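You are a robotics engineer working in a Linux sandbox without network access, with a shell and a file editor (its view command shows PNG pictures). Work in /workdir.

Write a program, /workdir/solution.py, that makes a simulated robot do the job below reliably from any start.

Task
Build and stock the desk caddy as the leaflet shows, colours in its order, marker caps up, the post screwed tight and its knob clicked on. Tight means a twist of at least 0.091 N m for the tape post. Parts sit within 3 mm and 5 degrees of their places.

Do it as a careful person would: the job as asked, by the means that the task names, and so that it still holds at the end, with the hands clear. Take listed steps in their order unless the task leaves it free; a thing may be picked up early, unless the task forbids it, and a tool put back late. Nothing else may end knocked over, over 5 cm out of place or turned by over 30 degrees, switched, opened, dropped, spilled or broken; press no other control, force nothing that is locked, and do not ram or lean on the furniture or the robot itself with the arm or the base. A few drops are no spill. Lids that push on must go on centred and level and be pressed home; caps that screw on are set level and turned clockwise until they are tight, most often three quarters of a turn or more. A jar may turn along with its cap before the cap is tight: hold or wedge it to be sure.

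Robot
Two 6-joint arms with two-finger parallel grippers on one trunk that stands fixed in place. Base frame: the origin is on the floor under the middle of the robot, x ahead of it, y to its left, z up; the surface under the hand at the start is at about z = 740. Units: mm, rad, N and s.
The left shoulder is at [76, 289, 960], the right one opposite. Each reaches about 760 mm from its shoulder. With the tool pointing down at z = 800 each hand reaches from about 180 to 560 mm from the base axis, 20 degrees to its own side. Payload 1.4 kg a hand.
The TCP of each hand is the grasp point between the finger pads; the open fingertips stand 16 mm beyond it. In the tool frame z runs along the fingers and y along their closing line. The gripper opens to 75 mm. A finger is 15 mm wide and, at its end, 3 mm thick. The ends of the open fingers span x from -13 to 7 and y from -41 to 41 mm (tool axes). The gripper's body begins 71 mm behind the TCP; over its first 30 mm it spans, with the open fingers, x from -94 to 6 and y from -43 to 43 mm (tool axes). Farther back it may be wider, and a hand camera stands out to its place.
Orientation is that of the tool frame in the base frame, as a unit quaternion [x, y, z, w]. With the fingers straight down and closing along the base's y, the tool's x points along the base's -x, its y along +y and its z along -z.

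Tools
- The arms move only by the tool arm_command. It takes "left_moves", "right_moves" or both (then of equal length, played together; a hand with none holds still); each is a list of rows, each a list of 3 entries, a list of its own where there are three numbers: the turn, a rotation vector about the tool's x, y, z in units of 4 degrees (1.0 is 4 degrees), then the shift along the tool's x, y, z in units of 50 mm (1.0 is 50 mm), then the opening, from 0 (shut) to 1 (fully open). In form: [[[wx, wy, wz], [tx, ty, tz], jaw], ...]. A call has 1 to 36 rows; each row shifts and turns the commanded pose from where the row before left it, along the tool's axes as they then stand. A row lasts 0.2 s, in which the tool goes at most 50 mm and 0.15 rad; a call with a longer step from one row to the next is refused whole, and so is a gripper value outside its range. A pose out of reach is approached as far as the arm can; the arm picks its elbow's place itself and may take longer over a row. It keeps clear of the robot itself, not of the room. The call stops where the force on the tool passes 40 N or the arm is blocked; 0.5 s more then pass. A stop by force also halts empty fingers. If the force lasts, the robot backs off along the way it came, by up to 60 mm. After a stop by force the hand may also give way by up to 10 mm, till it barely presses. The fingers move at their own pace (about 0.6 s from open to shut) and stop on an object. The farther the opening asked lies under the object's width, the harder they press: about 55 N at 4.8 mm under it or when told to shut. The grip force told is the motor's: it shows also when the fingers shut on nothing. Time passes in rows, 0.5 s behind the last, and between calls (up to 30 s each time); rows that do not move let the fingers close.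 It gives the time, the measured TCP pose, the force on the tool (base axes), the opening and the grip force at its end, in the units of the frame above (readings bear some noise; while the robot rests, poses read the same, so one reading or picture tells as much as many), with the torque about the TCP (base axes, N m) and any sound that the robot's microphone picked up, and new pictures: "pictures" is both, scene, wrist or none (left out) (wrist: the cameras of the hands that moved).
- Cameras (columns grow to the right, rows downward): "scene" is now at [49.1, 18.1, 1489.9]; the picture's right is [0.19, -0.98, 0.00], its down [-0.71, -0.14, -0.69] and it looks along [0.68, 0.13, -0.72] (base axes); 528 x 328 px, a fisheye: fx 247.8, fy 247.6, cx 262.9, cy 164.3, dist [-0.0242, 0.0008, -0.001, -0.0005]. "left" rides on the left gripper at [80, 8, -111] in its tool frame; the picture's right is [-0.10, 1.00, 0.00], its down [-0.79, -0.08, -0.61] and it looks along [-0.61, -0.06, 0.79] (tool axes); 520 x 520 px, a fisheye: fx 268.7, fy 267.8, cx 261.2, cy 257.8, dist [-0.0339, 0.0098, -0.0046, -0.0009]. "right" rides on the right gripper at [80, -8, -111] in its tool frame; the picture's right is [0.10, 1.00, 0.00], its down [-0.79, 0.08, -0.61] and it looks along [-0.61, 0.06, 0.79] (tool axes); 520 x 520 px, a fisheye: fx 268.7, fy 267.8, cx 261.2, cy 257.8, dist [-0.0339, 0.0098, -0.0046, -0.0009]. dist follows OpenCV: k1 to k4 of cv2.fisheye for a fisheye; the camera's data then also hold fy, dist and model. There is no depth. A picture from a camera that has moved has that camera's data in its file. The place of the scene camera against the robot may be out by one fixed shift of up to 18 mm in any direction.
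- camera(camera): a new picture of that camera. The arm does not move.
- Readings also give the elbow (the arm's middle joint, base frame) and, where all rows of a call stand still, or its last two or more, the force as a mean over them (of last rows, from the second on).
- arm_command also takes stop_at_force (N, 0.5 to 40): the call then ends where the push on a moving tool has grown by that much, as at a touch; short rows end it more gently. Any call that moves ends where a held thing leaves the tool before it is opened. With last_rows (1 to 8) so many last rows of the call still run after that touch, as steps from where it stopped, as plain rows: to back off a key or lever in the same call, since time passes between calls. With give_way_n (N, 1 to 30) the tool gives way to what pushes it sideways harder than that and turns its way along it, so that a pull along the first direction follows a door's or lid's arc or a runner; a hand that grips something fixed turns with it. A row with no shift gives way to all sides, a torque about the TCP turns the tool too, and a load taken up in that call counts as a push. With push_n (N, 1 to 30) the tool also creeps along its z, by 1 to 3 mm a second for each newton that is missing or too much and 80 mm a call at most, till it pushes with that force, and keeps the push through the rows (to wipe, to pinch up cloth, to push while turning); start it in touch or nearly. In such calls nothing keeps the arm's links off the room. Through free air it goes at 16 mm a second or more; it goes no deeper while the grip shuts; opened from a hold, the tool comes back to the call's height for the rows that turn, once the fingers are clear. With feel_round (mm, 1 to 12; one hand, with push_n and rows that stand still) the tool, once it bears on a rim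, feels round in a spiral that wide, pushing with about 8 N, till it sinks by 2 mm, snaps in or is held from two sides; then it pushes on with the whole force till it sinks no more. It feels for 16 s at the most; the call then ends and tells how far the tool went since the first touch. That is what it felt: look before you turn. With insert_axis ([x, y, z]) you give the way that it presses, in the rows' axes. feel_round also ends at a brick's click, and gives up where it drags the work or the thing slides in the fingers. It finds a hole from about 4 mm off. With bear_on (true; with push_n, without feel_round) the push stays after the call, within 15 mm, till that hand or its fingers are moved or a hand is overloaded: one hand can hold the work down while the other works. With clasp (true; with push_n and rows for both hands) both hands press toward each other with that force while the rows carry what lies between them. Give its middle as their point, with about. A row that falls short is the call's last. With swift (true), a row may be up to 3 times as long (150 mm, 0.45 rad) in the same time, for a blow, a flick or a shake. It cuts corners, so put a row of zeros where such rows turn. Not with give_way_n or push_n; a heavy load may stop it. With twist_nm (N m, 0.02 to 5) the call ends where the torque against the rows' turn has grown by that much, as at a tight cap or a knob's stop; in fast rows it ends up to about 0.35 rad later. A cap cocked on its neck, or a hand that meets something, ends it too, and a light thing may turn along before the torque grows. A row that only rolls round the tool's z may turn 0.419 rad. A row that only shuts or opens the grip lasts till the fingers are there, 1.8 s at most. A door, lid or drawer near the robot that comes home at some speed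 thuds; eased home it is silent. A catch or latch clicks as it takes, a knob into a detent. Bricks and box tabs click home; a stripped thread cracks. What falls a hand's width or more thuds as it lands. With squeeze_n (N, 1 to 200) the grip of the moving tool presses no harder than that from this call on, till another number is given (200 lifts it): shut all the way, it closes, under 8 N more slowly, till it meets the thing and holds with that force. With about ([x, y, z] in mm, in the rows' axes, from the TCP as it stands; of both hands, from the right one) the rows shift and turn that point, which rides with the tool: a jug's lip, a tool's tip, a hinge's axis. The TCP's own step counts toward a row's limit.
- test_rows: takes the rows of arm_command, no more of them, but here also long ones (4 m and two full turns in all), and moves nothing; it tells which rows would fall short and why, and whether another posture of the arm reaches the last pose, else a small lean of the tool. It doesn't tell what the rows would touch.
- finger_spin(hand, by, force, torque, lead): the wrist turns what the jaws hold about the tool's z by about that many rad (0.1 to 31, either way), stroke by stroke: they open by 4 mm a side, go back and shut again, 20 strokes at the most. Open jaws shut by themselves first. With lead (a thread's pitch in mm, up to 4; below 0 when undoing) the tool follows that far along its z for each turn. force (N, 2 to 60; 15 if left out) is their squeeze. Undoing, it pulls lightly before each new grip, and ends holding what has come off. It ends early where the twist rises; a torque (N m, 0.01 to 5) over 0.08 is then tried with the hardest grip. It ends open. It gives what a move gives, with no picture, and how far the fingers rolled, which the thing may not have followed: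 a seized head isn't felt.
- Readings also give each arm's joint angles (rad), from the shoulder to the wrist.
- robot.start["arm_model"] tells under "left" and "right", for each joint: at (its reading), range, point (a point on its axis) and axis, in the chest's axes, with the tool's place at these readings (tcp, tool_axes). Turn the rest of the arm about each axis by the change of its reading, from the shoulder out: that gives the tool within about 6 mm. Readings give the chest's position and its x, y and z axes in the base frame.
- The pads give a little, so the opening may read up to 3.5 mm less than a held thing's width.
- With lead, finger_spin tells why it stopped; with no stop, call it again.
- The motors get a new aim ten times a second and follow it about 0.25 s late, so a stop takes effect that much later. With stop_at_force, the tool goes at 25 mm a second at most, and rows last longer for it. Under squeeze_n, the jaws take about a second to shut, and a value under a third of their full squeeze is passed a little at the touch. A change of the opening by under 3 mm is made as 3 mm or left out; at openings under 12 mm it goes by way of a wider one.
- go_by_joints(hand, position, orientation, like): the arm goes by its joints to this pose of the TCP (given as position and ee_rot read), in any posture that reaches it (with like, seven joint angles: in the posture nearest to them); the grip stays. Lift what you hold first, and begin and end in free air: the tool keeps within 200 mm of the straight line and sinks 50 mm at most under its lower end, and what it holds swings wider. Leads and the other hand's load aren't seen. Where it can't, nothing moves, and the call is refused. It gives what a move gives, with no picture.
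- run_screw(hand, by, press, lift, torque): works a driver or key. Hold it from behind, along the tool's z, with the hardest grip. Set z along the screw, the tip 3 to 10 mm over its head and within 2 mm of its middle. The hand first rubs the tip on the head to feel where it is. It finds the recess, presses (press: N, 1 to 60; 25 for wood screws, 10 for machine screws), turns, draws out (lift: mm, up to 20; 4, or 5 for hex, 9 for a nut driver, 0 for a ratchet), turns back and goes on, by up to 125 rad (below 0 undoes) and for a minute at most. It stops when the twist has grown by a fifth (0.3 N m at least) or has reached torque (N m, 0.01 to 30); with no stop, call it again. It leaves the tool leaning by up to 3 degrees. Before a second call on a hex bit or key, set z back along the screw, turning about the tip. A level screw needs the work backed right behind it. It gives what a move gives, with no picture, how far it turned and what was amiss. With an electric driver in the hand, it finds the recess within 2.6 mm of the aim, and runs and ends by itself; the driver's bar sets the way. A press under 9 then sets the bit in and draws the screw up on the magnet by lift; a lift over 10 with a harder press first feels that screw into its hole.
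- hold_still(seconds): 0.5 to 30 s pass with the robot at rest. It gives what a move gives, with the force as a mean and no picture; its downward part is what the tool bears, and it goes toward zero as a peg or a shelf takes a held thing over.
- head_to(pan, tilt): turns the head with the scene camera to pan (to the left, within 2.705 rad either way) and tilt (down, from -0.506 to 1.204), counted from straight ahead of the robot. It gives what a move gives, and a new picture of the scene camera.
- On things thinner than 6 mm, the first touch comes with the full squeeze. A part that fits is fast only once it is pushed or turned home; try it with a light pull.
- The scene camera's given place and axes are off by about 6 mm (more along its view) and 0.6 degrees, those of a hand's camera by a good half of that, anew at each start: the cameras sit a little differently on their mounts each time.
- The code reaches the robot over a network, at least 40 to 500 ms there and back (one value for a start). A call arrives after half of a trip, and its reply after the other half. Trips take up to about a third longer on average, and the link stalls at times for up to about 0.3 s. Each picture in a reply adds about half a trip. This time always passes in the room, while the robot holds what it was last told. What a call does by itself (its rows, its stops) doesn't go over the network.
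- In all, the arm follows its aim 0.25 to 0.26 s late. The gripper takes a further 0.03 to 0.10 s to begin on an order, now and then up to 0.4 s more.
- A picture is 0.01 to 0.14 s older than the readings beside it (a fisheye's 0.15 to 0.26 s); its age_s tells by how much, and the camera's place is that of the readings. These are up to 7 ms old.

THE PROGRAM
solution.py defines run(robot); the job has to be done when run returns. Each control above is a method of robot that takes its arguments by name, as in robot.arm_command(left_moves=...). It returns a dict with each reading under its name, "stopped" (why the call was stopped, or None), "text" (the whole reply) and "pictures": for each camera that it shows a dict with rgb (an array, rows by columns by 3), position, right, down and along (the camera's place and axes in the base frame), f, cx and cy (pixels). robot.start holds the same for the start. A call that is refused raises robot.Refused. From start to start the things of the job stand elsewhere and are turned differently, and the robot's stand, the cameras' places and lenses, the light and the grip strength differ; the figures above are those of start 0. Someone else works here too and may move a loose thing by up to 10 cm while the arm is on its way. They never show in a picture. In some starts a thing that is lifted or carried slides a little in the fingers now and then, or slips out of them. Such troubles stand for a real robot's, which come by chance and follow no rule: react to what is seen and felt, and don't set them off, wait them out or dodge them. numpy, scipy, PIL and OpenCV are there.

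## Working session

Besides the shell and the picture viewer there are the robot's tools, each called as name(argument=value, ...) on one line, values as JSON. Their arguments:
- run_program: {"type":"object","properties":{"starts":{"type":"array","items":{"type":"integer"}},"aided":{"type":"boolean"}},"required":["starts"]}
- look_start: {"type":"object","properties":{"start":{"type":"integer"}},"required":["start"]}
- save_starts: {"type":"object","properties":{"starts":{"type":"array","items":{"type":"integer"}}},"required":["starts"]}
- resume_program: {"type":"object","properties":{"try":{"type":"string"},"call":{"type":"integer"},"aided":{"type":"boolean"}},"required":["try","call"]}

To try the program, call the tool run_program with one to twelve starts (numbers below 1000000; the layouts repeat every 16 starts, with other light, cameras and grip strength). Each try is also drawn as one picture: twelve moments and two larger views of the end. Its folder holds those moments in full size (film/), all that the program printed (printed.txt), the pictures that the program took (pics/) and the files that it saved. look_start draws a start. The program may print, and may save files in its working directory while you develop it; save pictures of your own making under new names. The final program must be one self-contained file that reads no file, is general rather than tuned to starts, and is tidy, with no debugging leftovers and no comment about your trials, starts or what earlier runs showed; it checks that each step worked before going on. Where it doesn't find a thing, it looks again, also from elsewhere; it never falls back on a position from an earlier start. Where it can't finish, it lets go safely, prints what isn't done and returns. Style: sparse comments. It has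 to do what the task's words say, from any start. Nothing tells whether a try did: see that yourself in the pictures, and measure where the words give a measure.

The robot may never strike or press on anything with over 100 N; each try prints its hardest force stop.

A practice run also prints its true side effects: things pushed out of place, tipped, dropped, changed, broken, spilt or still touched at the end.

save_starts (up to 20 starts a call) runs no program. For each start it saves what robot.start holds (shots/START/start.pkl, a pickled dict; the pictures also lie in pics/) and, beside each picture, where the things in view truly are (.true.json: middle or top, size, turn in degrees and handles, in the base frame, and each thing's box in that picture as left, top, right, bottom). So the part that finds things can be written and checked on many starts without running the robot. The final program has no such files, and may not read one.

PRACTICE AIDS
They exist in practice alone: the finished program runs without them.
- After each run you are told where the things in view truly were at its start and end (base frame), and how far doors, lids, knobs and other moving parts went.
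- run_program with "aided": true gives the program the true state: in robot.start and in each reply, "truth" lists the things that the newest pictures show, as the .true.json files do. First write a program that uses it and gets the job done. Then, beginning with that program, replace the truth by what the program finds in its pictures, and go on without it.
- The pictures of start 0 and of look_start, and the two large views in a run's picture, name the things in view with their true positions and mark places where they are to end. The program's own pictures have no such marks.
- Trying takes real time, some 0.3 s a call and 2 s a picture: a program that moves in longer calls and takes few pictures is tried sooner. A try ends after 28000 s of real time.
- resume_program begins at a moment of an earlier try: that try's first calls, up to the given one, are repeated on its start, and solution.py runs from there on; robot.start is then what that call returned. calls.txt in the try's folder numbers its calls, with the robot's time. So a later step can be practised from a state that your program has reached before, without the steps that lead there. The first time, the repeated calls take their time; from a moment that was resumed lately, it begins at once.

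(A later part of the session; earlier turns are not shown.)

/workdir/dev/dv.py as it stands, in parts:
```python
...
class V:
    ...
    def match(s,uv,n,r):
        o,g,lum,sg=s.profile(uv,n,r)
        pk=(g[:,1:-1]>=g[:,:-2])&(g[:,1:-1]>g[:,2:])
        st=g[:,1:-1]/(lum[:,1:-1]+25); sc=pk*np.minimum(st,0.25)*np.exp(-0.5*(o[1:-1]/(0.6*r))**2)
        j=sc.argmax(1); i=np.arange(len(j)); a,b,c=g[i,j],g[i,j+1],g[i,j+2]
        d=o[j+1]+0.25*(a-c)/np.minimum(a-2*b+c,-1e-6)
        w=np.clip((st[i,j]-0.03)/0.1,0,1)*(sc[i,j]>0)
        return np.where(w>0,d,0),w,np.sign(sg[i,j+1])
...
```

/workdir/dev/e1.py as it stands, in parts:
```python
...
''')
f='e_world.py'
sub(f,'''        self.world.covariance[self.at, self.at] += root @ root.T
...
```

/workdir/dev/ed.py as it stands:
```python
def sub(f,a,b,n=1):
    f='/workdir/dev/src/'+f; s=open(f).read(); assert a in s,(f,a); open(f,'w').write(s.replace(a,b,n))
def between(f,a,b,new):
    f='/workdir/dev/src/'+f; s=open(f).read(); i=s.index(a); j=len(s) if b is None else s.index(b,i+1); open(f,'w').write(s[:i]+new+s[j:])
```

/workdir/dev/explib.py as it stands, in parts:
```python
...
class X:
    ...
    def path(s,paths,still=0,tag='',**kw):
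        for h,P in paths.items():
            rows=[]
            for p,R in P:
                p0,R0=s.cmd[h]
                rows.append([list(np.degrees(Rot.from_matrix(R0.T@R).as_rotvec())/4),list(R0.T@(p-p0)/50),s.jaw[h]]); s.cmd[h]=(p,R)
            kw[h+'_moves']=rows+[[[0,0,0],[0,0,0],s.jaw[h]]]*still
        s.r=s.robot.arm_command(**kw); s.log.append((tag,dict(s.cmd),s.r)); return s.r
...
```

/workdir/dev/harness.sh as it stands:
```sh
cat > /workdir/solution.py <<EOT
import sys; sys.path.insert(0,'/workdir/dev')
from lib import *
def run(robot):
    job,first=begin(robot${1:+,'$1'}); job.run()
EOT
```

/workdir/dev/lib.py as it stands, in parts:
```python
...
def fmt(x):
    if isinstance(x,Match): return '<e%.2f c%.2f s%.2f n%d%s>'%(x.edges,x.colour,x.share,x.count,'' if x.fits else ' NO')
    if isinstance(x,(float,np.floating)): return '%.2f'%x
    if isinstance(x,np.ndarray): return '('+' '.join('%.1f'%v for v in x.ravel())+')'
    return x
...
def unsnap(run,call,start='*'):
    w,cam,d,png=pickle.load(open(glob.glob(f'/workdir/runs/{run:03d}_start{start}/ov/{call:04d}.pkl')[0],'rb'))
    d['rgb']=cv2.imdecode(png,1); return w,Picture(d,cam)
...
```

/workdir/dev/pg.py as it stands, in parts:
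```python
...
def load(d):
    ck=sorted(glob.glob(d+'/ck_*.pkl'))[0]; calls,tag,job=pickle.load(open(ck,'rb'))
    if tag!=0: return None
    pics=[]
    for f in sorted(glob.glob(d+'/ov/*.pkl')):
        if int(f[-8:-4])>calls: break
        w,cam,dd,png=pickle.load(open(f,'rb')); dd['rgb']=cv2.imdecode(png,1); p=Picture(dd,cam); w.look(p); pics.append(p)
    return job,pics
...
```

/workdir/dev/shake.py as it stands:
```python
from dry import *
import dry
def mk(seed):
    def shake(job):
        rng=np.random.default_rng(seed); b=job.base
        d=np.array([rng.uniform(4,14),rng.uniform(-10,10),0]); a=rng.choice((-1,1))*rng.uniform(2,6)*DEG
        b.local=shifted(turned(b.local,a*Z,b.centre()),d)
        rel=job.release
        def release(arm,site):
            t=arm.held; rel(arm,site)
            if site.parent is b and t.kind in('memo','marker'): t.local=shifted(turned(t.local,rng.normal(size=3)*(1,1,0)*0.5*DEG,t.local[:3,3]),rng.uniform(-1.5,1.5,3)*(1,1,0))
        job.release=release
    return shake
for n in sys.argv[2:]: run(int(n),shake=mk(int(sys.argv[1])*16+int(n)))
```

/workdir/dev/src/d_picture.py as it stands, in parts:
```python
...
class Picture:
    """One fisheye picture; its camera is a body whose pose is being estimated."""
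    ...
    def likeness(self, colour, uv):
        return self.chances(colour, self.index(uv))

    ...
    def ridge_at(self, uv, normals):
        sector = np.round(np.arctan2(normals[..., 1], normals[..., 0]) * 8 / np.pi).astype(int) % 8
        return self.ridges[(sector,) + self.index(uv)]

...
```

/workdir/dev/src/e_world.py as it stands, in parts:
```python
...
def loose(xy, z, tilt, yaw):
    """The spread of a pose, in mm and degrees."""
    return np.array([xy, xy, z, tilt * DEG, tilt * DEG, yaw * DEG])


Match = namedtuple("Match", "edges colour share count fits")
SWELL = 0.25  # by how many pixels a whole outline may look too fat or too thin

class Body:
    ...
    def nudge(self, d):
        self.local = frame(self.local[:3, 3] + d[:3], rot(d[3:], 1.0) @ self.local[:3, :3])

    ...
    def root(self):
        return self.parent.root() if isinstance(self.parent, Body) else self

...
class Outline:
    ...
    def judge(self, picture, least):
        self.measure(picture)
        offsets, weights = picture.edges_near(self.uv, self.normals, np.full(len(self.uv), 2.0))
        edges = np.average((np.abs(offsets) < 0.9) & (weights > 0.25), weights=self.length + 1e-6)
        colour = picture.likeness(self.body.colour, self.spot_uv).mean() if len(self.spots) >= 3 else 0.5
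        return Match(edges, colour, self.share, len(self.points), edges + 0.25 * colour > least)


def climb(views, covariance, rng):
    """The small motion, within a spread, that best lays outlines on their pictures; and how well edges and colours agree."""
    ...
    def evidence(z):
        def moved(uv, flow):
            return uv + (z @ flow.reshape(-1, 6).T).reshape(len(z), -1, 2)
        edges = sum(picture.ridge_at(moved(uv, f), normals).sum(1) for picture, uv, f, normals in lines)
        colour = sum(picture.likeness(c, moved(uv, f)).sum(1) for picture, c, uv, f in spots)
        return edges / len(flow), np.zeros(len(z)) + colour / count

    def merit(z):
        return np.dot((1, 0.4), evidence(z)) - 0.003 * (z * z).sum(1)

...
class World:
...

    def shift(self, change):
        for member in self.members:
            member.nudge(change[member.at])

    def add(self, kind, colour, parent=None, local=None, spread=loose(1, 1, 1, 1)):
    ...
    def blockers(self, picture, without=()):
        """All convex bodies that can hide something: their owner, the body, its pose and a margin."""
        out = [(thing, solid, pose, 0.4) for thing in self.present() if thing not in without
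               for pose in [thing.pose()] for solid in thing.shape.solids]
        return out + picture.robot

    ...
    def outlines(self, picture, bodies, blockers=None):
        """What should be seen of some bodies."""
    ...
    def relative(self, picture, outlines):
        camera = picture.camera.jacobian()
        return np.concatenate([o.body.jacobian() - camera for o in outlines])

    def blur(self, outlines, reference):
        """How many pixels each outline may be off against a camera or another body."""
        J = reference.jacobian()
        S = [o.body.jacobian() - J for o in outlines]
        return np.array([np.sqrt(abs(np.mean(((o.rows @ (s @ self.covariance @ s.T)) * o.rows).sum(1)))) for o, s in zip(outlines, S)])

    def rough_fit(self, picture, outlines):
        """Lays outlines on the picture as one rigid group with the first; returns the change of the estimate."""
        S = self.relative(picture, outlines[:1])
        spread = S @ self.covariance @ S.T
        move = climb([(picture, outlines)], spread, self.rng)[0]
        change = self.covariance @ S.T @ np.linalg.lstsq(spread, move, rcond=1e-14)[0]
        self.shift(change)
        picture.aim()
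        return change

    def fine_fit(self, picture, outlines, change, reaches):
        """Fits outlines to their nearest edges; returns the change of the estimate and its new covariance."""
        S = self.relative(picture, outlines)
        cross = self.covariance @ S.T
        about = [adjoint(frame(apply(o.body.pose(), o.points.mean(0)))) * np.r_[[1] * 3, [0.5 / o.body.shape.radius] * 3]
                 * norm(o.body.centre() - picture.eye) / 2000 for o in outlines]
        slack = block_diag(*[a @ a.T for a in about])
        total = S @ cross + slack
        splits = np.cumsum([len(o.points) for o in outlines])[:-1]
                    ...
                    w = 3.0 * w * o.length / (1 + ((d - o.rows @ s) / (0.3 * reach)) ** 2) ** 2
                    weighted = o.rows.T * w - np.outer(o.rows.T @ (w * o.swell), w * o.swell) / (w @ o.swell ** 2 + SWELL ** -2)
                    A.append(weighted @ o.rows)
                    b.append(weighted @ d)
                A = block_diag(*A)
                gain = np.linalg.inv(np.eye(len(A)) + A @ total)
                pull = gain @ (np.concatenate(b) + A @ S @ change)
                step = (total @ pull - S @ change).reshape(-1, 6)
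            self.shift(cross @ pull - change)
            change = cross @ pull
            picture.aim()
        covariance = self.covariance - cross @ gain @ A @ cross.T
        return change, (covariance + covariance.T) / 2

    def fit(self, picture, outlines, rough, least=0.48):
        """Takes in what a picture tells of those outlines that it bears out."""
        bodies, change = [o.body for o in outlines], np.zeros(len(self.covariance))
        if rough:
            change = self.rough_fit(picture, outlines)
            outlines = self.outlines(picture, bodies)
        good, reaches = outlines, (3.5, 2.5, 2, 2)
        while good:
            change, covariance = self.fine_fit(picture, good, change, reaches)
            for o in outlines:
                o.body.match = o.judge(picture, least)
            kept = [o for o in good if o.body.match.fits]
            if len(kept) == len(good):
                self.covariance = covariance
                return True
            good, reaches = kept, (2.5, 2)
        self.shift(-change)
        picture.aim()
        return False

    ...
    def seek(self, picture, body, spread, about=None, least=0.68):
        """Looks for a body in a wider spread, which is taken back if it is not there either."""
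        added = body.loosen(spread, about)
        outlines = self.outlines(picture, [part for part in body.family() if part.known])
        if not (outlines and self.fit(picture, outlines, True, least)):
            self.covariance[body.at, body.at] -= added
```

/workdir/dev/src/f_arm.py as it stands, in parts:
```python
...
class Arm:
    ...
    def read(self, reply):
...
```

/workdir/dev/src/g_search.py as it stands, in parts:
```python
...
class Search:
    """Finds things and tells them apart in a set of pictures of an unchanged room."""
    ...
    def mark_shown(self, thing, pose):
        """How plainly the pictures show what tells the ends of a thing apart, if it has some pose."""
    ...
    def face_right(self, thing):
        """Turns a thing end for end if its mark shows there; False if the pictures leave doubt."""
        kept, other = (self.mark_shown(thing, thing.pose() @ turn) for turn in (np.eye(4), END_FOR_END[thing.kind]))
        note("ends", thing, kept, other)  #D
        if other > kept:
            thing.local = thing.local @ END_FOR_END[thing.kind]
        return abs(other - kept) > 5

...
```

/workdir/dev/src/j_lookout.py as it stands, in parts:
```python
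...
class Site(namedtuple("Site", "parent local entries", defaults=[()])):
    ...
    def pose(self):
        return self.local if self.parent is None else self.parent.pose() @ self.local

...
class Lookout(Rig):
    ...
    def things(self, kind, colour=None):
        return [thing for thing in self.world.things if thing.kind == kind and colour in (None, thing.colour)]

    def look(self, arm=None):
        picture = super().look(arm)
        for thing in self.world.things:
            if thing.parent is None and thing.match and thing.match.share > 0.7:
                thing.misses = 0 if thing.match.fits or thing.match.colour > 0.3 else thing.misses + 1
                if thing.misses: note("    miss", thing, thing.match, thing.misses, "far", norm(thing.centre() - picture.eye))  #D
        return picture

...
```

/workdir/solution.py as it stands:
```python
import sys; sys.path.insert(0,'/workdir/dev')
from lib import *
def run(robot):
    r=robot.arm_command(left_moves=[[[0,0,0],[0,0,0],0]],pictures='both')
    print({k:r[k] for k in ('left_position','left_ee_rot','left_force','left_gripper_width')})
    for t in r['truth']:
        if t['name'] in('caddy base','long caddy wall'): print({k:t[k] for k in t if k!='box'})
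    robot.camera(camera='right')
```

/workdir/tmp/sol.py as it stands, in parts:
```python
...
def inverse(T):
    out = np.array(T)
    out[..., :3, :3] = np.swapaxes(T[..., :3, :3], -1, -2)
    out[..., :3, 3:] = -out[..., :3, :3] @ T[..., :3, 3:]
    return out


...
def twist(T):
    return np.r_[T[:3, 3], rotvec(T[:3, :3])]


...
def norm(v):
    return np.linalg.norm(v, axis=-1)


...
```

View /workdir/tmp/a.png

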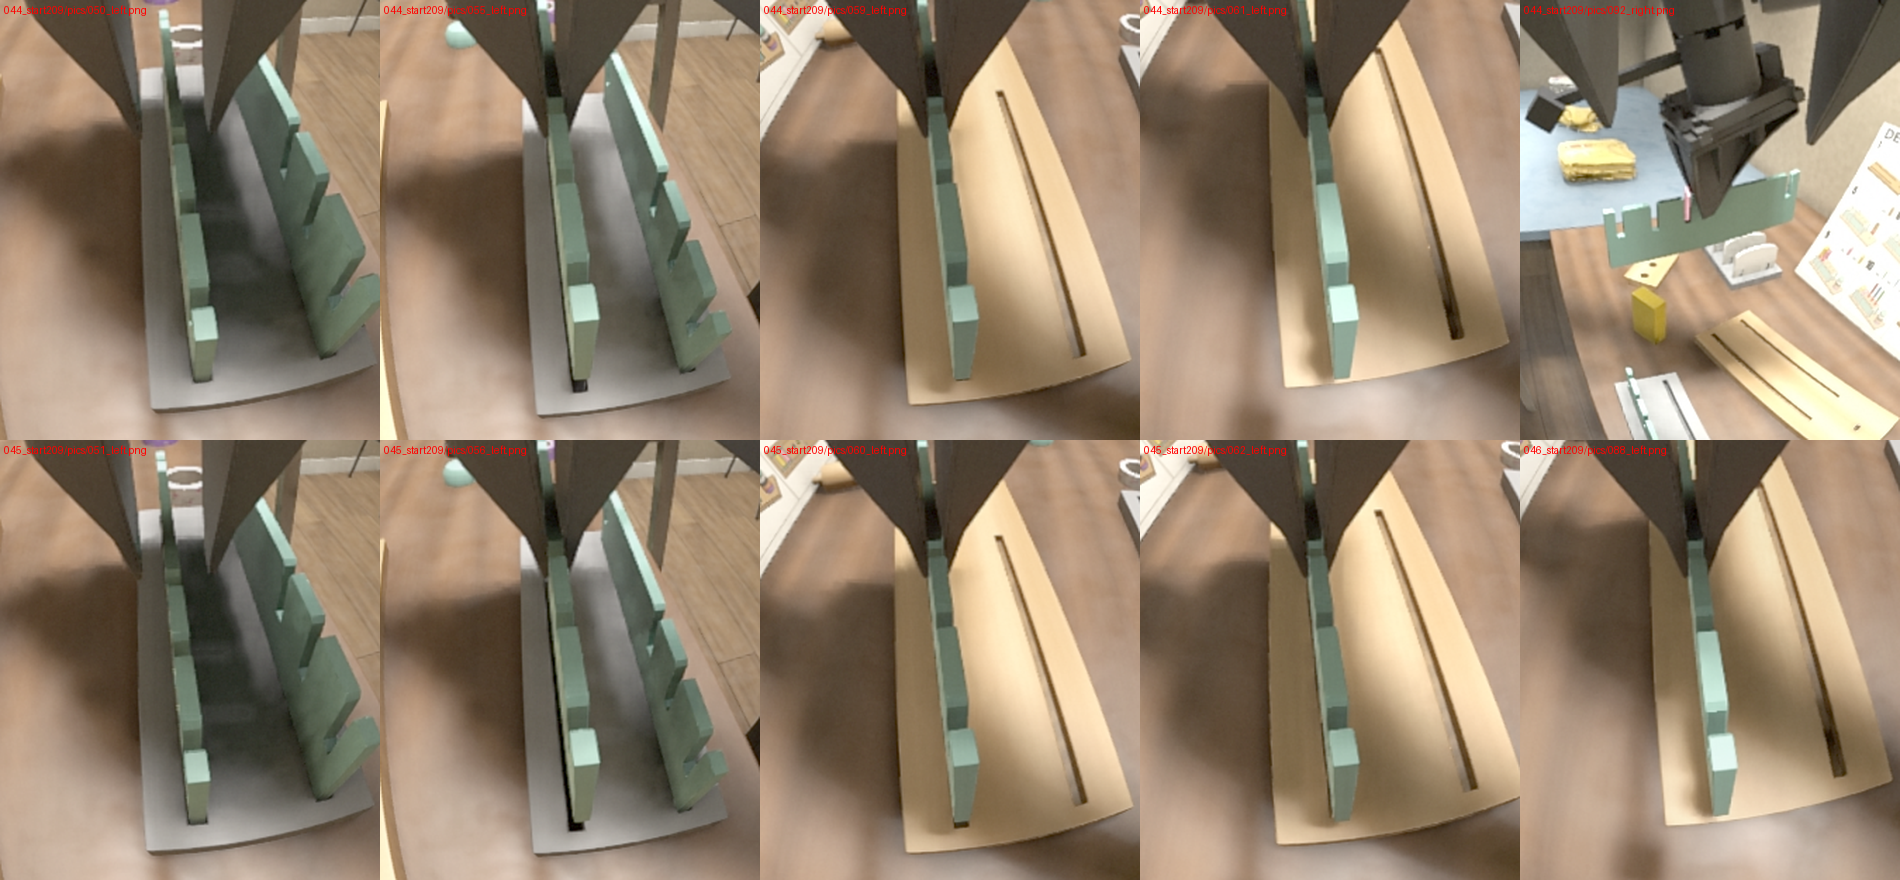

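```bash
cd /workdir && cat > dev/wg.py <<'EOT'
import sys; sys.path.insert(0,'/workdir/dev')
from lib import *
def trial(call,name,seed):
    w,pic=unsnap(45,call,209); w.rng=np.random.default_rng(seed)
    if name:
        rgb=np.array(Image.open(f'/workdir/runs/044_start209/pics/{name}.png').convert('RGB'))
        pic=Picture(dict(rgb=rgb,f=pic.focus[0],fy=pic.focus[1],cx=pic.middle[0],cy=pic.middle[1],dist=pic.distortion),pic.camera)
    arm=w.arms[0]; t=arm.held; before=t.local
    w.look(pic); m=t.match
    s=fmt(m)+fmt(twist(t.local@arm.grasp.tool)/loose(1,1,1,1))
    for scale in (3,10):
        if not t.match.fits:
            w.seek(pic,t,scale*SLIDING+2*GRIP_PLAY,PAD,0.85); s+=' seek '+fmt(t.match)+fmt(twist(t.local@arm.grasp.tool)/loose(1,1,1,1))
    return s,w,pic
if __name__=='__main__':
  for call,name in ((43,None),(43,'055_left'),(46,None),(46,'059_left'),(46,'098_left')):
    print(call,name)
    for seed in range(6): print('  ',trial(call,name,seed)[0])
EOT
python dev/wg.py
```

```text
43 None
   <e0.78 c0.50 s0.54 n168>(-0.3 0.0 -0.4 -0.1 -0.3 -0.1)
   <e0.77 c0.50 s0.54 n170>(-0.3 0.0 -0.4 -0.1 -0.3 -0.1)
   <e0.77 c0.50 s0.54 n166>(-0.3 0.0 -0.3 -0.1 -0.3 -0.1)
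   <e0.71 c0.50 s0.54 n168>(-0.7 0.0 -0.1 0.0 -0.9 -0.2)
   <e0.78 c0.50 s0.54 n168>(-0.3 0.0 -0.4 -0.1 -0.3 -0.1)
   <e0.77 c0.50 s0.54 n168>(-0.3 0.0 -0.3 -0.1 -0.3 -0.1)
43 055_left
   <e0.76 c0.50 s0.51 n160>(-1.2 0.1 -0.1 -0.2 -0.3 -0.1)
   <e0.81 c0.50 s0.54 n166>(-1.4 0.0 -0.8 -0.0 -0.8 -0.2)
   <e0.74 c0.50 s0.54 n174>(-1.9 0.0 -0.6 0.2 -1.4 -0.3)
   <e0.77 c0.50 s0.53 n167>(-1.2 0.0 -0.5 -0.1 -0.4 -0.1)
   <e0.76 c0.50 s0.51 n161>(-1.2 0.0 -0.1 -0.2 -0.3 -0.1)
   <e0.80 c0.50 s0.54 n166>(-1.2 -0.0 -0.2 -0.1 -0.4 -0.1)
46 None
   <e0.80 c0.23 s0.52 n158>(1.1 0.0 -0.7 -0.7 1.8 0.4)
   <e0.80 c0.30 s0.52 n159>(1.2 -0.0 -0.3 -0.7 2.0 0.4)
   <e0.80 c0.30 s0.52 n159>(1.0 0.0 -0.7 -0.7 1.8 0.4)
   <e0.81 c0.23 s0.52 n158>(1.1 0.0 -0.8 -0.7 1.8 0.4)
   <e0.79 c0.30 s0.53 n164>(1.2 -0.0 -0.3 -0.7 2.0 0.4)
   <e0.73 c0.17 s0.52 n168>(1.4 -0.1 2.9 -0.8 2.5 0.4)
46 059_left
   <e0.82 c0.50 s0.53 n162>(-0.7 0.0 -1.1 -0.4 0.5 0.1)
   <e0.49 c0.50 s0.57 n178>(1.7 -0.1 2.5 -0.1 -4.4 0.0)
   <e0.39 c0.50 s0.59 n186>(2.1 -0.2 1.0 0.1 -6.7 -0.0)
   <e0.54 c0.50 s0.57 n177>(1.8 0.0 2.5 -0.8 -4.3 0.2)
   <e0.44 c0.45 s0.57 n180>(3.0 -0.0 0.0 -0.9 -6.2 0.3)
   <e0.50 c0.50 s0.59 n184>(3.1 0.1 -0.2 -1.1 -5.9 0.2)
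46 098_left
   <e0.81 c0.35 s0.55 n171>(-0.8 0.0 -0.7 -0.4 -2.7 0.0)
   <e0.81 c0.35 s0.55 n171>(-0.8 0.1 -0.7 -0.4 -2.7 0.0)
   <e0.82 c0.35 s0.54 n167>(-0.8 -0.0 -0.8 0.2 -2.7 -0.1)
   <e0.80 c0.35 s0.54 n167>(-0.8 -0.1 -0.8 0.2 -2.6 -0.1)
   <e0.81 c0.35 s0.54 n168>(-0.8 0.1 -0.8 -0.4 -2.7 0.0)
   <e0.83 c0.35 s0.54 n169>(-0.8 0.1 -0.7 -0.4 -2.7 0.0)
```

```bash
cd /workdir && cat > dev/wg2.py <<'EOT'
from wg import *
import lib
w,pic=unsnap(45,46,209)
rgb=np.array(Image.open(f'/workdir/runs/044_start209/pics/059_left.png').convert('RGB'))
pic=Picture(dict(rgb=rgb,f=pic.focus[0],fy=pic.focus[1],cx=pic.middle[0],cy=pic.middle[1],dist=pic.distortion),pic.camera)
arm=w.arms[0]; t=arm.held
pic.robot=[e for a in w.arms for e in a.blockers(pic)]
O=w.outlines(pic,[t]); o=O[0]; print('spots',len(o.spots),pic.likeness(t.colour,o.spot_uv),'unmoved',fmt(o.judge(pic,0.48)),'ridge',pic.ridge_at(o.uv,o.normals).mean(),'blur',w.blur(O,pic.camera))
S=w.relative(pic,O); C=S@w.covariance@S.T
for s in range(6):
    m,e,c=climb([(pic,O)],C,np.random.default_rng(s)); print('with spots',np.degrees(norm(m[3:])).round(1),round(e,3),round(c,3))
o.spots=o.spots[:0]
for s in range(6):
    m,e,c=climb([(pic,O)],C,np.random.default_rng(s)); print('edges only',np.degrees(norm(m[3:])).round(1),round(e,3),round(c,3))
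EOT
cd dev && python wg2.py
```

```text
spots 3 [0.01 0.36 0.  ] unmoved <e0.71 c0.12 s0.53 n165> ridge 0.50385356 blur [3.67]
with spots 7.1 0.418 0.721
with spots 3.5 0.423 0.63
with spots 5.7 0.468 0.592
with spots 1.8 0.493 0.447
with spots 5.7 0.471 0.592
with spots 3.8 0.457 0.63
edges only 1.4 0.556 0.0
edges only 1.1 0.554 0.0
edges only 0.2 0.553 0.0
edges only 0.7 0.555 0.0
edges only 0.3 0.552 0.0
edges only 0.8 0.551 0.0
```

```bash
cd /workdir/dev && cat > _e.py <<'EOT'
from ed import *
sub('e_world.py','return np.dot((1, 0.4), evidence(z)) - 0.003','return np.dot((1, 0.4 * min(1, count / ENOUGH_SPOTS)), evidence(z)) - 0.003')
sub('e_world.py','SWELL = 0.25 ','ENOUGH_SPOTS = 12  # with fewer spots in view, colour gets less say against the edges\nSWELL = 0.25 ')
EOT
python _e.py; cat > wg3.py <<'EOT'
import sys; sys.path.insert(0,'/workdir/dev')
from lib import *
import lib
from multiprocessing import Pool
def one(f):
    raw=open(f,'rb').read(); w,cam,d,png=pickle.loads(raw)
    arms=[a for a in w.arms if a.held and a.camera is cam]
    if not arms: return None
    d['rgb']=cv2.imdecode(png,1); pic=Picture(d,cam); t=arms[0].held
    pic.robot=[e for a in w.arms for e in a.blockers(pic)]
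    O=w.outlines(pic,[t])
    if not O or w.blur(O,cam)[0]<=1.2: return None
    n=len(O[0].spots); un=O[0].judge(pic,.48).edges; res={}
    for k in (1e-9,12,24):
        lib.ENOUGH_SPOTS=k; res[k]=[]
        for seed in range(2):
            w,cam,_,_=pickle.loads(raw); w.rng=np.random.default_rng(seed); pic.camera=cam; pic.aim(); arm=[a for a in w.arms if a.camera is cam][0]; t=arm.held; b=t.local
            pic.robot=[e for a in w.arms for e in a.blockers(pic)]
            w.fit(pic,w.outlines(pic,[t]),True); res[k].append((t.match.edges if t.match else 0,np.degrees(norm(twist(t.local@inverse(b))[3:]))))
    return f,t.kind,n,un,res
if __name__=='__main__':
    F=sorted(sum((glob.glob(f'/workdir/runs/{int(r):03d}_*/ov/*.pkl') for r in sys.argv[1:]),[]))
    with Pool(2) as P: R=[r for r in P.imap(one,F,8) if r]
    pickle.dump(R,open('/workdir/tmp/wg3.pkl','wb'))
EOT
cat > wg4.py <<'EOT'
import pickle,numpy as np
R=pickle.load(open('/workdir/tmp/wg3.pkl','rb'))
for kind in sorted({r[1] for r in R}):
    Q=[r for r in R if r[1]==kind]; best=np.array([max(r[3],*[e for v in r[4].values() for e,_ in v]) for r in Q])
    print(kind.ljust(10),len(Q),'spots',np.percentile([r[2] for r in Q],[5,50,95]),end=' ')
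    for k in Q[0][4]:
        E=np.array([[e for e,_ in r[4][k]] for r in Q]); A=np.array([[a for _,a in r[4][k]] for r in Q])
        print('| %2d: e %.3f bad %3d turn>2.5 %3d'%(k,E.mean(),(E<best[:,None]-0.12).sum(),(A>2.5).sum()),end=' ')
    print()
EOT
(OMP_NUM_THREADS=1 OPENBLAS_NUM_THREADS=1 timeout 570 python wg3.py 43 45; python wg4.py)
```

```text
cross wall 23 spots [0.2 2.  4. ] |  0: e 0.841 bad   0 turn>2.5   0 | 12: e 0.835 bad   0 turn>2.5   0 | 24: e 0.836 bad   0 turn>2.5   1 
knob       24 spots [ 3. 10. 11.] |  0: e 0.866 bad   0 turn>2.5   2 | 12: e 0.868 bad   0 turn>2.5   2 | 24: e 0.866 bad   0 turn>2.5   1 
long wall  115 spots [0. 3. 6.] |  0: e 0.844 bad   7 turn>2.5  10 | 12: e 0.845 bad   3 turn>2.5   8 | 24: e 0.845 bad   3 turn>2.5   8 
marker     108 spots [12. 16. 18.] |  0: e 0.850 bad   1 turn>2.5   2 | 12: e 0.850 bad   1 turn>2.5   2 | 24: e 0.849 bad   1 turn>2.5   1 
memo       48 spots [ 6.  9. 12.] |  0: e 0.947 bad   1 turn>2.5   3 | 12: e 0.948 bad   1 turn>2.5   4 | 24: e 0.947 bad   1 turn>2.5   4 
plate      42 spots [10. 12. 12.] |  0: e 0.916 bad   0 turn>2.5   4 | 12: e 0.916 bad   0 turn>2.5   4 | 24: e 0.916 bad   0 turn>2.5   4 
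post       50 spots [ 0. 14. 15.] |  0: e 0.771 bad   0 turn>2.5   4 | 12: e 0.771 bad   0 turn>2.5   4 | 24: e 0.770 bad   1 turn>2.5   4 
roll       132 spots [15. 20. 22.] |  0: e 0.829 bad   6 turn>2.5   6 | 12: e 0.830 bad   5 turn>2.5   7 | 24: e 0.833 bad   5 turn>2.5   7 
```

```bash
cd /workdir/dev && python wg.py | sed -n '22,35p'; python - <<'EOT'
import pickle,numpy as np
R=pickle.load(open('/workdir/tmp/wg3.pkl','rb'))
for f,kind,n,un,res in R:
    best=max(un,*[e for v in res.values() for e,_ in v])
    if any(e<best-0.1 or a>2.5 for e,a in res[12]): print(f[14:],kind,n,'unmoved %.2f'%un,{int(k):[(round(float(e),2),round(float(a),1)) for e,a in v] for k,v in res.items() if k<20})
EOT
```

```text
46 059_left
   <e0.83 c0.50 s0.55 n170>(-1.2 -0.0 -1.1 0.1 -0.3 -0.1)
   <e0.84 c0.50 s0.55 n169>(-1.3 -0.1 -1.0 0.1 -0.3 -0.1)
   <e0.84 c0.50 s0.55 n170>(-1.2 -0.0 -1.0 0.1 -0.3 -0.1)
   <e0.84 c0.50 s0.55 n169>(-1.2 -0.1 -1.0 0.1 -0.3 -0.1)
   <e0.85 c0.50 s0.56 n173>(-1.3 -0.1 -0.9 0.1 -0.3 -0.1)
   <e0.85 c0.50 s0.55 n169>(-1.3 -0.1 -0.9 0.1 -0.3 -0.1)
46 098_left
   <e0.81 c0.35 s0.55 n171>(-0.8 0.0 -0.7 -0.4 -2.7 0.0)
   <e0.81 c0.35 s0.55 n171>(-0.8 0.1 -0.7 -0.4 -2.7 0.0)
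   <e0.82 c0.35 s0.54 n167>(-0.8 -0.0 -0.8 0.2 -2.7 -0.1)
   <e0.80 c0.35 s0.54 n167>(-0.8 -0.1 -0.8 0.2 -2.6 -0.1)
   <e0.81 c0.35 s0.54 n168>(-0.8 0.1 -0.8 -0.4 -2.7 0.0)
   <e0.83 c0.35 s0.54 n169>(-0.8 0.1 -0.7 -0.4 -2.7 0.0)
043_start127/ov/0047.pkl long wall 5 unmoved 0.49 {0: [(0.88, 3.0), (0.83, 2.8)], 12: [(0.81, 2.8), (0.82, 2.8)]}
043_start128/ov/0302.pkl post 15 unmoved 0.44 {0: [(0.62, 2.5), (0.61, 2.5)], 12: [(0.62, 2.5), (0.61, 2.5)]}
043_start129/ov/0791.pkl marker 17 unmoved 0.81 {0: [(0.77, 0.1), (0.87, 0.9)], 12: [(0.77, 0.1), (0.87, 0.9)]}
043_start130/ov/0055.pkl long wall 5 unmoved 0.55 {0: [(0.94, 1.4), (0.94, 0.1)], 12: [(0.96, 0.8), (0.87, 2.7)]}
043_start130/ov/0567.pkl roll 15 unmoved 0.60 {0: [(0.92, 4.3), (0.92, 4.4)], 12: [(0.92, 4.3), (0.92, 4.4)]}
043_start130/ov/0616.pkl roll 20 unmoved 0.76 {0: [(0.62, 0.2), (0.67, 0.6)], 12: [(0.62, 0.2), (0.67, 0.6)]}
043_start132/ov/0521.pkl roll 5 unmoved 0.57 {0: [(0.62, 1.3), (0.64, 1.2)], 12: [(0.98, 8.9), (0.62, 1.2)]}
043_start139/ov/0223.pkl plate 7 unmoved 0.13 {0: [(0.87, 3.2), (0.88, 3.2)], 12: [(0.87, 3.2), (0.88, 3.2)]}
043_start139/ov/0256.pkl post 15 unmoved 0.52 {0: [(0.77, 4.8), (0.76, 4.7)], 12: [(0.77, 4.8), (0.76, 4.7)]}
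043_start147/ov/0663.pkl roll 19 unmoved 0.72 {0: [(0.65, 0.4), (0.61, 0.2)], 12: [(0.65, 0.4), (0.61, 0.2)]}
043_start147/ov/0678.pkl knob 11 unmoved 0.76 {0: [(0.83, 2.6), (0.83, 2.6)], 12: [(0.83, 2.6), (0.83, 2.6)]}
043_start147/ov/0742.pkl memo 9 unmoved 0.57 {0: [(0.69, 2.9), (0.87, 3.1)], 12: [(0.68, 2.8), (0.9, 4.1)]}
043_start151/ov/0047.pkl long wall 0 unmoved 0.84 {0: [(0.83, 3.9), (0.85, 3.3)], 12: [(0.83, 3.9), (0.85, 3.3)]}
043_start151/ov/0049.pkl long wall 0 unmoved 0.79 {0: [(0.78, 0.1), (0.9, 1.0)], 12: [(0.78, 0.1), (0.9, 1.0)]}
043_start151/ov/0258.pkl plate 12 unmoved 0.10 {0: [(0.97, 5.0), (0.97, 5.0)], 12: [(0.97, 5.0), (0.97, 5.0)]}
043_start151/ov/0721.pkl memo 6 unmoved 0.76 {0: [(0.9, 3.0), (0.83, 1.3)], 12: [(0.9, 3.0), (0.93, 3.1)]}
043_start155/ov/0064.pkl long wall 0 unmoved 0.71 {0: [(0.9, 0.0), (0.72, 1.9)], 12: [(0.9, 0.0), (0.72, 1.9)]}
043_start163/ov/0149.pkl long wall 5 unmoved 0.38 {0: [(0.6, 4.8), (0.53, 5.0)], 12: [(0.52, 5.0), (0.52, 5.0)]}
043_start163/ov/0635.pkl roll 17 unmoved 0.65 {0: [(0.77, 2.6), (0.72, 2.8)], 12: [(0.77, 2.6), (0.72, 2.8)]}
043_start163/ov/0661.pkl roll 17 unmoved 0.77 {0: [(0.74, 0.9), (0.77, 1.0)], 12: [(0.74, 0.9), (0.77, 1.0)]}
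043_start179/ov/0047.pkl long wall 0 unmoved 0.92 {0: [(0.94, 0.2), (0.71, 3.6)], 12: [(0.94, 0.2), (0.71, 3.6)]}
043_start179/ov/0635.pkl roll 21 unmoved 0.78 {0: [(0.64, 0.3), (0.65, 0.3)], 12: [(0.64, 0.3), (0.65, 0.3)]}
043_start179/ov/0646.pkl roll 20 unmoved 0.43 {0: [(0.74, 3.4), (0.75, 3.5)], 12: [(0.74, 3.4), (0.75, 3.5)]}
043_start179/ov/0808.pkl marker 14 unmoved 0.67 {0: [(0.55, 3.7), (0.57, 3.8)], 12: [(0.55, 3.7), (0.57, 3.8)]}
```

```bash
cd /workdir/dev && cat > wg5.py <<'EOT'
import sys; sys.path.insert(0,'/workdir/dev')
from lib import *
from multiprocessing import Pool
def one(f):
    raw=open(f,'rb').read(); w,cam,d,png=pickle.loads(raw)
    arms=[a for a in w.arms if a.held and a.camera is cam]
    if not arms or arms[0].held.kind!='long wall': return None
    d['rgb']=cv2.imdecode(png,1); pic=Picture(d,cam); t=arms[0].held
    pic.robot=[e for a in w.arms for e in a.blockers(pic)]
    O=w.outlines(pic,[t])
    if not O or w.blur(O,cam)[0]<=1.2: return None
    un=O[0].judge(pic,.48).edges; res=[]
    for rough,seed in ((False,0),(True,0),(True,1),(True,2)):
        w,cam,_,_=pickle.loads(raw); w.rng=np.random.default_rng(seed); pic.camera=cam; pic.aim(); arm=[a for a in w.arms if a.camera is cam][0]; t=arm.held; b=t.local
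        pic.robot=[e for a in w.arms for e in a.blockers(pic)]
        w.fit(pic,w.outlines(pic,[t]),rough); res.append((t.match.edges if t.match else 0,np.degrees(twist(t.local@inverse(b))[4])))
    return f,np.degrees(np.arccos(-arm.grasp.tool[2,2])),un,np.array(res)
if __name__=='__main__':
    F=sorted(f for r in sys.argv[1:] for f in glob.glob(f'/workdir/runs/{int(r):03d}_*/ov/0[01]*.pkl'))
    with Pool(2) as P: R=[r for r in P.imap(one,F,8) if r]
    for lo,hi in((0,.5),(.5,.6),(.6,.7),(.7,.8),(.8,1.1)):
        for big in (False,True):
            Q=np.array([r[3] for r in R if lo<=r[2]<hi and (r[1]>35)==big])
            if len(Q): print(lo,hi,'lean>35' if big else 'lean<35',len(Q),'fine e %.3f rms %.2f'%(Q[:,0,0].mean(),np.sqrt((Q[:,0,1]**2).mean())),'rough e %.3f rms %.2f seed-spread %.2f'%(Q[:,1:,0].mean(),np.sqrt((Q[:,1:,1]**2).mean()),np.sqrt(Q[:,1:,1].var(1,ddof=1).mean())))
    for f,lean,un,r in R:
        if np.abs(r[1:,1]-r[0,1]).max()>1.8: print(f[14:],'lean %.0f un %.2f'%(lean,un),' '.join('%.2f/%.1f'%tuple(x) for x in r))
EOT
OMP_NUM_THREADS=1 OPENBLAS_NUM_THREADS=1 timeout 570 python wg5.py 41 42 43 45
```

```text
0 0.5 lean<35 14 fine e 0.661 rms 1.34 rough e 0.718 rms 2.75 seed-spread 0.34
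0 0.5 lean>35 10 fine e 0.544 rms 0.67 rough e 0.671 rms 2.70 seed-spread 0.61
0.5 0.6 lean<35 15 fine e 0.783 rms 0.64 rough e 0.804 rms 1.45 seed-spread 0.29
0.5 0.6 lean>35 6 fine e 0.796 rms 0.89 rough e 0.841 rms 1.00 seed-spread 0.06
0.6 0.7 lean<35 33 fine e 0.747 rms 0.56 rough e 0.754 rms 0.80 seed-spread 0.19
0.6 0.7 lean>35 6 fine e 0.756 rms 0.32 rough e 0.795 rms 0.42 seed-spread 0.03
0.7 0.8 lean<35 61 fine e 0.804 rms 0.56 rough e 0.804 rms 0.59 seed-spread 0.28
0.7 0.8 lean>35 15 fine e 0.819 rms 0.34 rough e 0.845 rms 0.42 seed-spread 0.42
0.8 1.1 lean<35 81 fine e 0.874 rms 0.43 rough e 0.871 rms 0.48 seed-spread 0.22
0.8 1.1 lean>35 35 fine e 0.918 rms 0.53 rough e 0.918 rms 0.80 seed-spread 0.36
041_start103/ov/0087.pkl lean 50 un 0.10 0.15/0.0 0.61/-6.1 0.60/-5.7 0.59/-5.7
041_start103/ov/0110.pkl lean 50 un 0.47 0.62/1.6 0.60/-1.4 0.61/-0.6 0.62/-1.3
041_start103/ov/0131.pkl lean 50 un 0.30 0.50/0.6 0.64/-2.7 0.62/-2.8 0.53/0.5
041_start93/ov/0062.pkl lean 30 un 0.43 0.69/-3.6 0.92/-5.5 0.92/-5.4 0.93/-5.5
041_start94/ov/0074.pkl lean 0 un 0.59 0.66/1.3 0.79/4.9 0.79/4.8 0.84/4.8
041_start98/ov/0055.pkl lean 0 un 0.67 0.88/0.6 0.80/-2.9 0.79/-2.9 0.79/-2.9
041_start98/ov/0080.pkl lean 0 un 0.90 0.88/-0.8 0.78/-1.4 0.77/-1.0 0.86/1.1
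042_start119/ov/0047.pkl lean 50 un 0.43 0.49/-0.3 0.48/-5.4 0.47/-5.5 0.47/-5.4
042_start121/ov/0070.pkl lean 0 un 0.36 0.57/-0.7 0.73/-5.5 0.64/-4.2 0.74/-5.5
042_start121/ov/0073.pkl lean 0 un 0.73 0.84/3.1 0.85/3.3 0.85/3.3 0.79/0.6
043_start128/ov/0090.pkl lean 0 un 0.78 0.79/0.8 0.78/-1.1 0.79/-1.1 0.79/-1.1
043_start130/ov/0055.pkl lean 0 un 0.55 0.95/-0.4 0.96/-0.8 0.87/-2.7 0.96/-1.5
043_start151/ov/0047.pkl lean 50 un 0.84 0.89/-1.7 0.83/-3.9 0.85/-3.3 0.84/-3.2
043_start155/ov/0064.pkl lean 50 un 0.71 0.74/0.8 0.90/-0.0 0.72/-1.9 0.89/0.0
043_start163/ov/0149.pkl lean 0 un 0.38 0.63/-0.7 0.52/-5.0 0.52/-5.0 0.53/-5.0
043_start179/ov/0047.pkl lean 50 un 0.92 0.94/0.2 0.94/0.2 0.71/3.5 0.94/0.2
```

```bash
cd /workdir/dev && grep -n "rough_fit\|fine_fit" src/*.py; cat > _e.py <<'EOT'
from ed import *
between('e_world.py','    def rough_fit(','    def fine_fit(','''    def rough_fit(self, picture, outlines):
        """The change of the estimate that lays outlines on the picture as one rigid group with the first."""
        S = self.relative(picture, outlines[:1])
        spread = S @ self.covariance @ S.T
        move = climb([(picture, outlines)], spread, self.rng)[0]
        return self.covariance @ S.T @ np.linalg.lstsq(spread, move, rcond=1e-14)[0]

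''')
between('e_world.py','    def fit(self, picture','        while good:','''    def promise(self, picture, bodies, change):
        """How well some bodies would lie on their edges after a fine fit that sets out from a change of the estimate."""
        self.shift(change, picture)
        outlines = self.outlines(picture, bodies)
        if outlines:
            change = self.fine_fit(picture, outlines, change, REACHES)[0]
        edges = sum(o.judge(picture, 0).edges for o in outlines)
        self.shift(-change, picture)
        return edges

    def fit(self, picture, outlines, rough, least=0.48):
        """Takes in what a picture tells of those outlines that it bears out."""
        bodies, change = [o.body for o in outlines], np.zeros(len(self.covariance))
        if rough:
            starts, held = (change, self.rough_fit(picture, outlines)), bodies[0].root().parent is not None
            change = max(starts, key=lambda start: self.promise(picture, bodies, start)) if held else starts[1]
            self.shift(change, picture)
            outlines = self.outlines(picture, bodies)
        good, reaches = outlines, REACHES
''')
sub('e_world.py','''    def shift(self, change):
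        for member in self.members:
            member.nudge(change[member.at])
''','''    def shift(self, change, picture):
        for member in self.members:
            member.nudge(change[member.at])
        picture.aim()
''')
sub('e_world.py','''            self.shift(cross @ pull - change)
            change = cross @ pull
            picture.aim()
''','''            self.shift(cross @ pull - change, picture)
            change = cross @ pull
''')
sub('e_world.py','''        self.shift(-change)
        picture.aim()
        return False''','''        self.shift(-change, picture)
        return False''')
sub('e_world.py','ENOUGH_SPOTS = 12 ','REACHES = (3.5, 2.5, 2, 2)  # how many pixels away edges are sought, round by round\nENOUGH_SPOTS = 12 ')
EOT
python _e.py; grep -n "\.shift(" src/*.py; cp /workdir/tmp/wg3.pkl /workdir/tmp/wg3_old.pkl; sed -i 's/for k in (1e-9,12,24):/for k in (12,):/' wg3.py; OMP_NUM_THREADS=1 OPENBLAS_NUM_THREADS=1 timeout 500 python wg3.py 43 45; python - <<'EOT'
import pickle,numpy as np
A={r[0]:r for r in pickle.load(open('/workdir/tmp/wg3_old.pkl','rb'))}; R=pickle.load(open('/workdir/tmp/wg3.pkl','rb'))
for r in R: r[4].update({0:A[r[0]][4][1e-9],11:A[r[0]][4][12]})
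pickle.dump(R,open('/workdir/tmp/wg3.pkl','wb'))
EOT
python wg4.py
```

```text
src/e_world.py:205:    def rough_fit(self, picture, outlines):
src/e_world.py:215:    def fine_fit(self, picture, outlines, change, reaches):
src/e_world.py:250:            change = self.rough_fit(picture, outlines)
src/e_world.py:254:            change, covariance = self.fine_fit(picture, good, change, reaches)
src/e_world.py:239:            self.shift(cross @ pull - change, picture)
src/e_world.py:246:        self.shift(change, picture)
src/e_world.py:251:        self.shift(-change, picture)
src/e_world.py:260:            self.shift(change, picture)
src/e_world.py:272:        self.shift(-change, picture)
cross wall 23 spots [0.2 2.  4. ] | 12: e 0.843 bad   0 turn>2.5   0 |  0: e 0.841 bad   0 turn>2.5   0 | 11: e 0.835 bad   0 turn>2.5   0 
knob       24 spots [ 3. 10. 11.] | 12: e 0.868 bad   0 turn>2.5   1 |  0: e 0.866 bad   0 turn>2.5   2 | 11: e 0.868 bad   0 turn>2.5   2 
long wall  115 spots [0. 3. 6.] | 12: e 0.852 bad   1 turn>2.5   2 |  0: e 0.844 bad   7 turn>2.5  10 | 11: e 0.845 bad   3 turn>2.5   8 
marker     108 spots [12. 16. 18.] | 12: e 0.856 bad   0 turn>2.5   2 |  0: e 0.850 bad   2 turn>2.5   2 | 11: e 0.850 bad   2 turn>2.5   2 
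memo       48 spots [ 6.  9. 12.] | 12: e 0.949 bad   1 turn>2.5   3 |  0: e 0.947 bad   1 turn>2.5   3 | 11: e 0.948 bad   1 turn>2.5   4 
plate      42 spots [10. 12. 12.] | 12: e 0.918 bad   0 turn>2.5   4 |  0: e 0.916 bad   0 turn>2.5   4 | 11: e 0.916 bad   0 turn>2.5   4 
post       50 spots [ 0. 14. 15.] | 12: e 0.775 bad   0 turn>2.5   3 |  0: e 0.771 bad   0 turn>2.5   4 | 11: e 0.771 bad   0 turn>2.5   4 
roll       132 spots [15. 20. 22.] | 12: e 0.836 bad   3 turn>2.5   5 |  0: e 0.829 bad   5 turn>2.5   6 | 11: e 0.830 bad   4 turn>2.5   7 
```

```bash
cd /workdir/dev && cat > pg2.py <<'EOT'
from pg import *
for d in ('045_start201','043_start129','042_start120','042_start135','042_start117'):
    job,pics=load('/workdir/runs/'+d); post=job.things('post')[0]; T=post.pose(); post.local=T@END_FOR_END['post']
    S=Search(job.world,pics); r=S.face_right(post); print(d,r,np.abs(post.pose()-T).max().round(6),[ (S.face_right(w),round(S.mark_shown(w,w.pose()),1)) for w in job.things('long wall')])
EOT
python pg2.py; timeout 420 python shake.py 5 1 9 2>&1 | tail -8 | cut -c1-200; bash harness.sh; cat ../solution.py
```

```text
045_start201 True 0.0 [(np.True_, np.float64(59.1)), (np.True_, np.float64(40.6))]
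043_start129 True 0.0 [(np.True_, np.float64(3.6)), (np.True_, np.float64(18.4))]
042_start120 True 0.0 [(np.True_, np.float64(18.7)), (np.True_, np.float64(12.4))]
042_start135 True 0.0 [(np.True_, np.float64(43.7)), (np.True_, np.float64(34.3))]
042_start117 True 0.0 [(np.True_, np.float64(40.9)), (np.True_, np.float64(29.0))]
1 22s poR1.9/119*
9 13s maR0.7/50
import sys; sys.path.insert(0,'/workdir/dev')
from lib import *
def run(robot):
    job,first=begin(robot); job.run()
```

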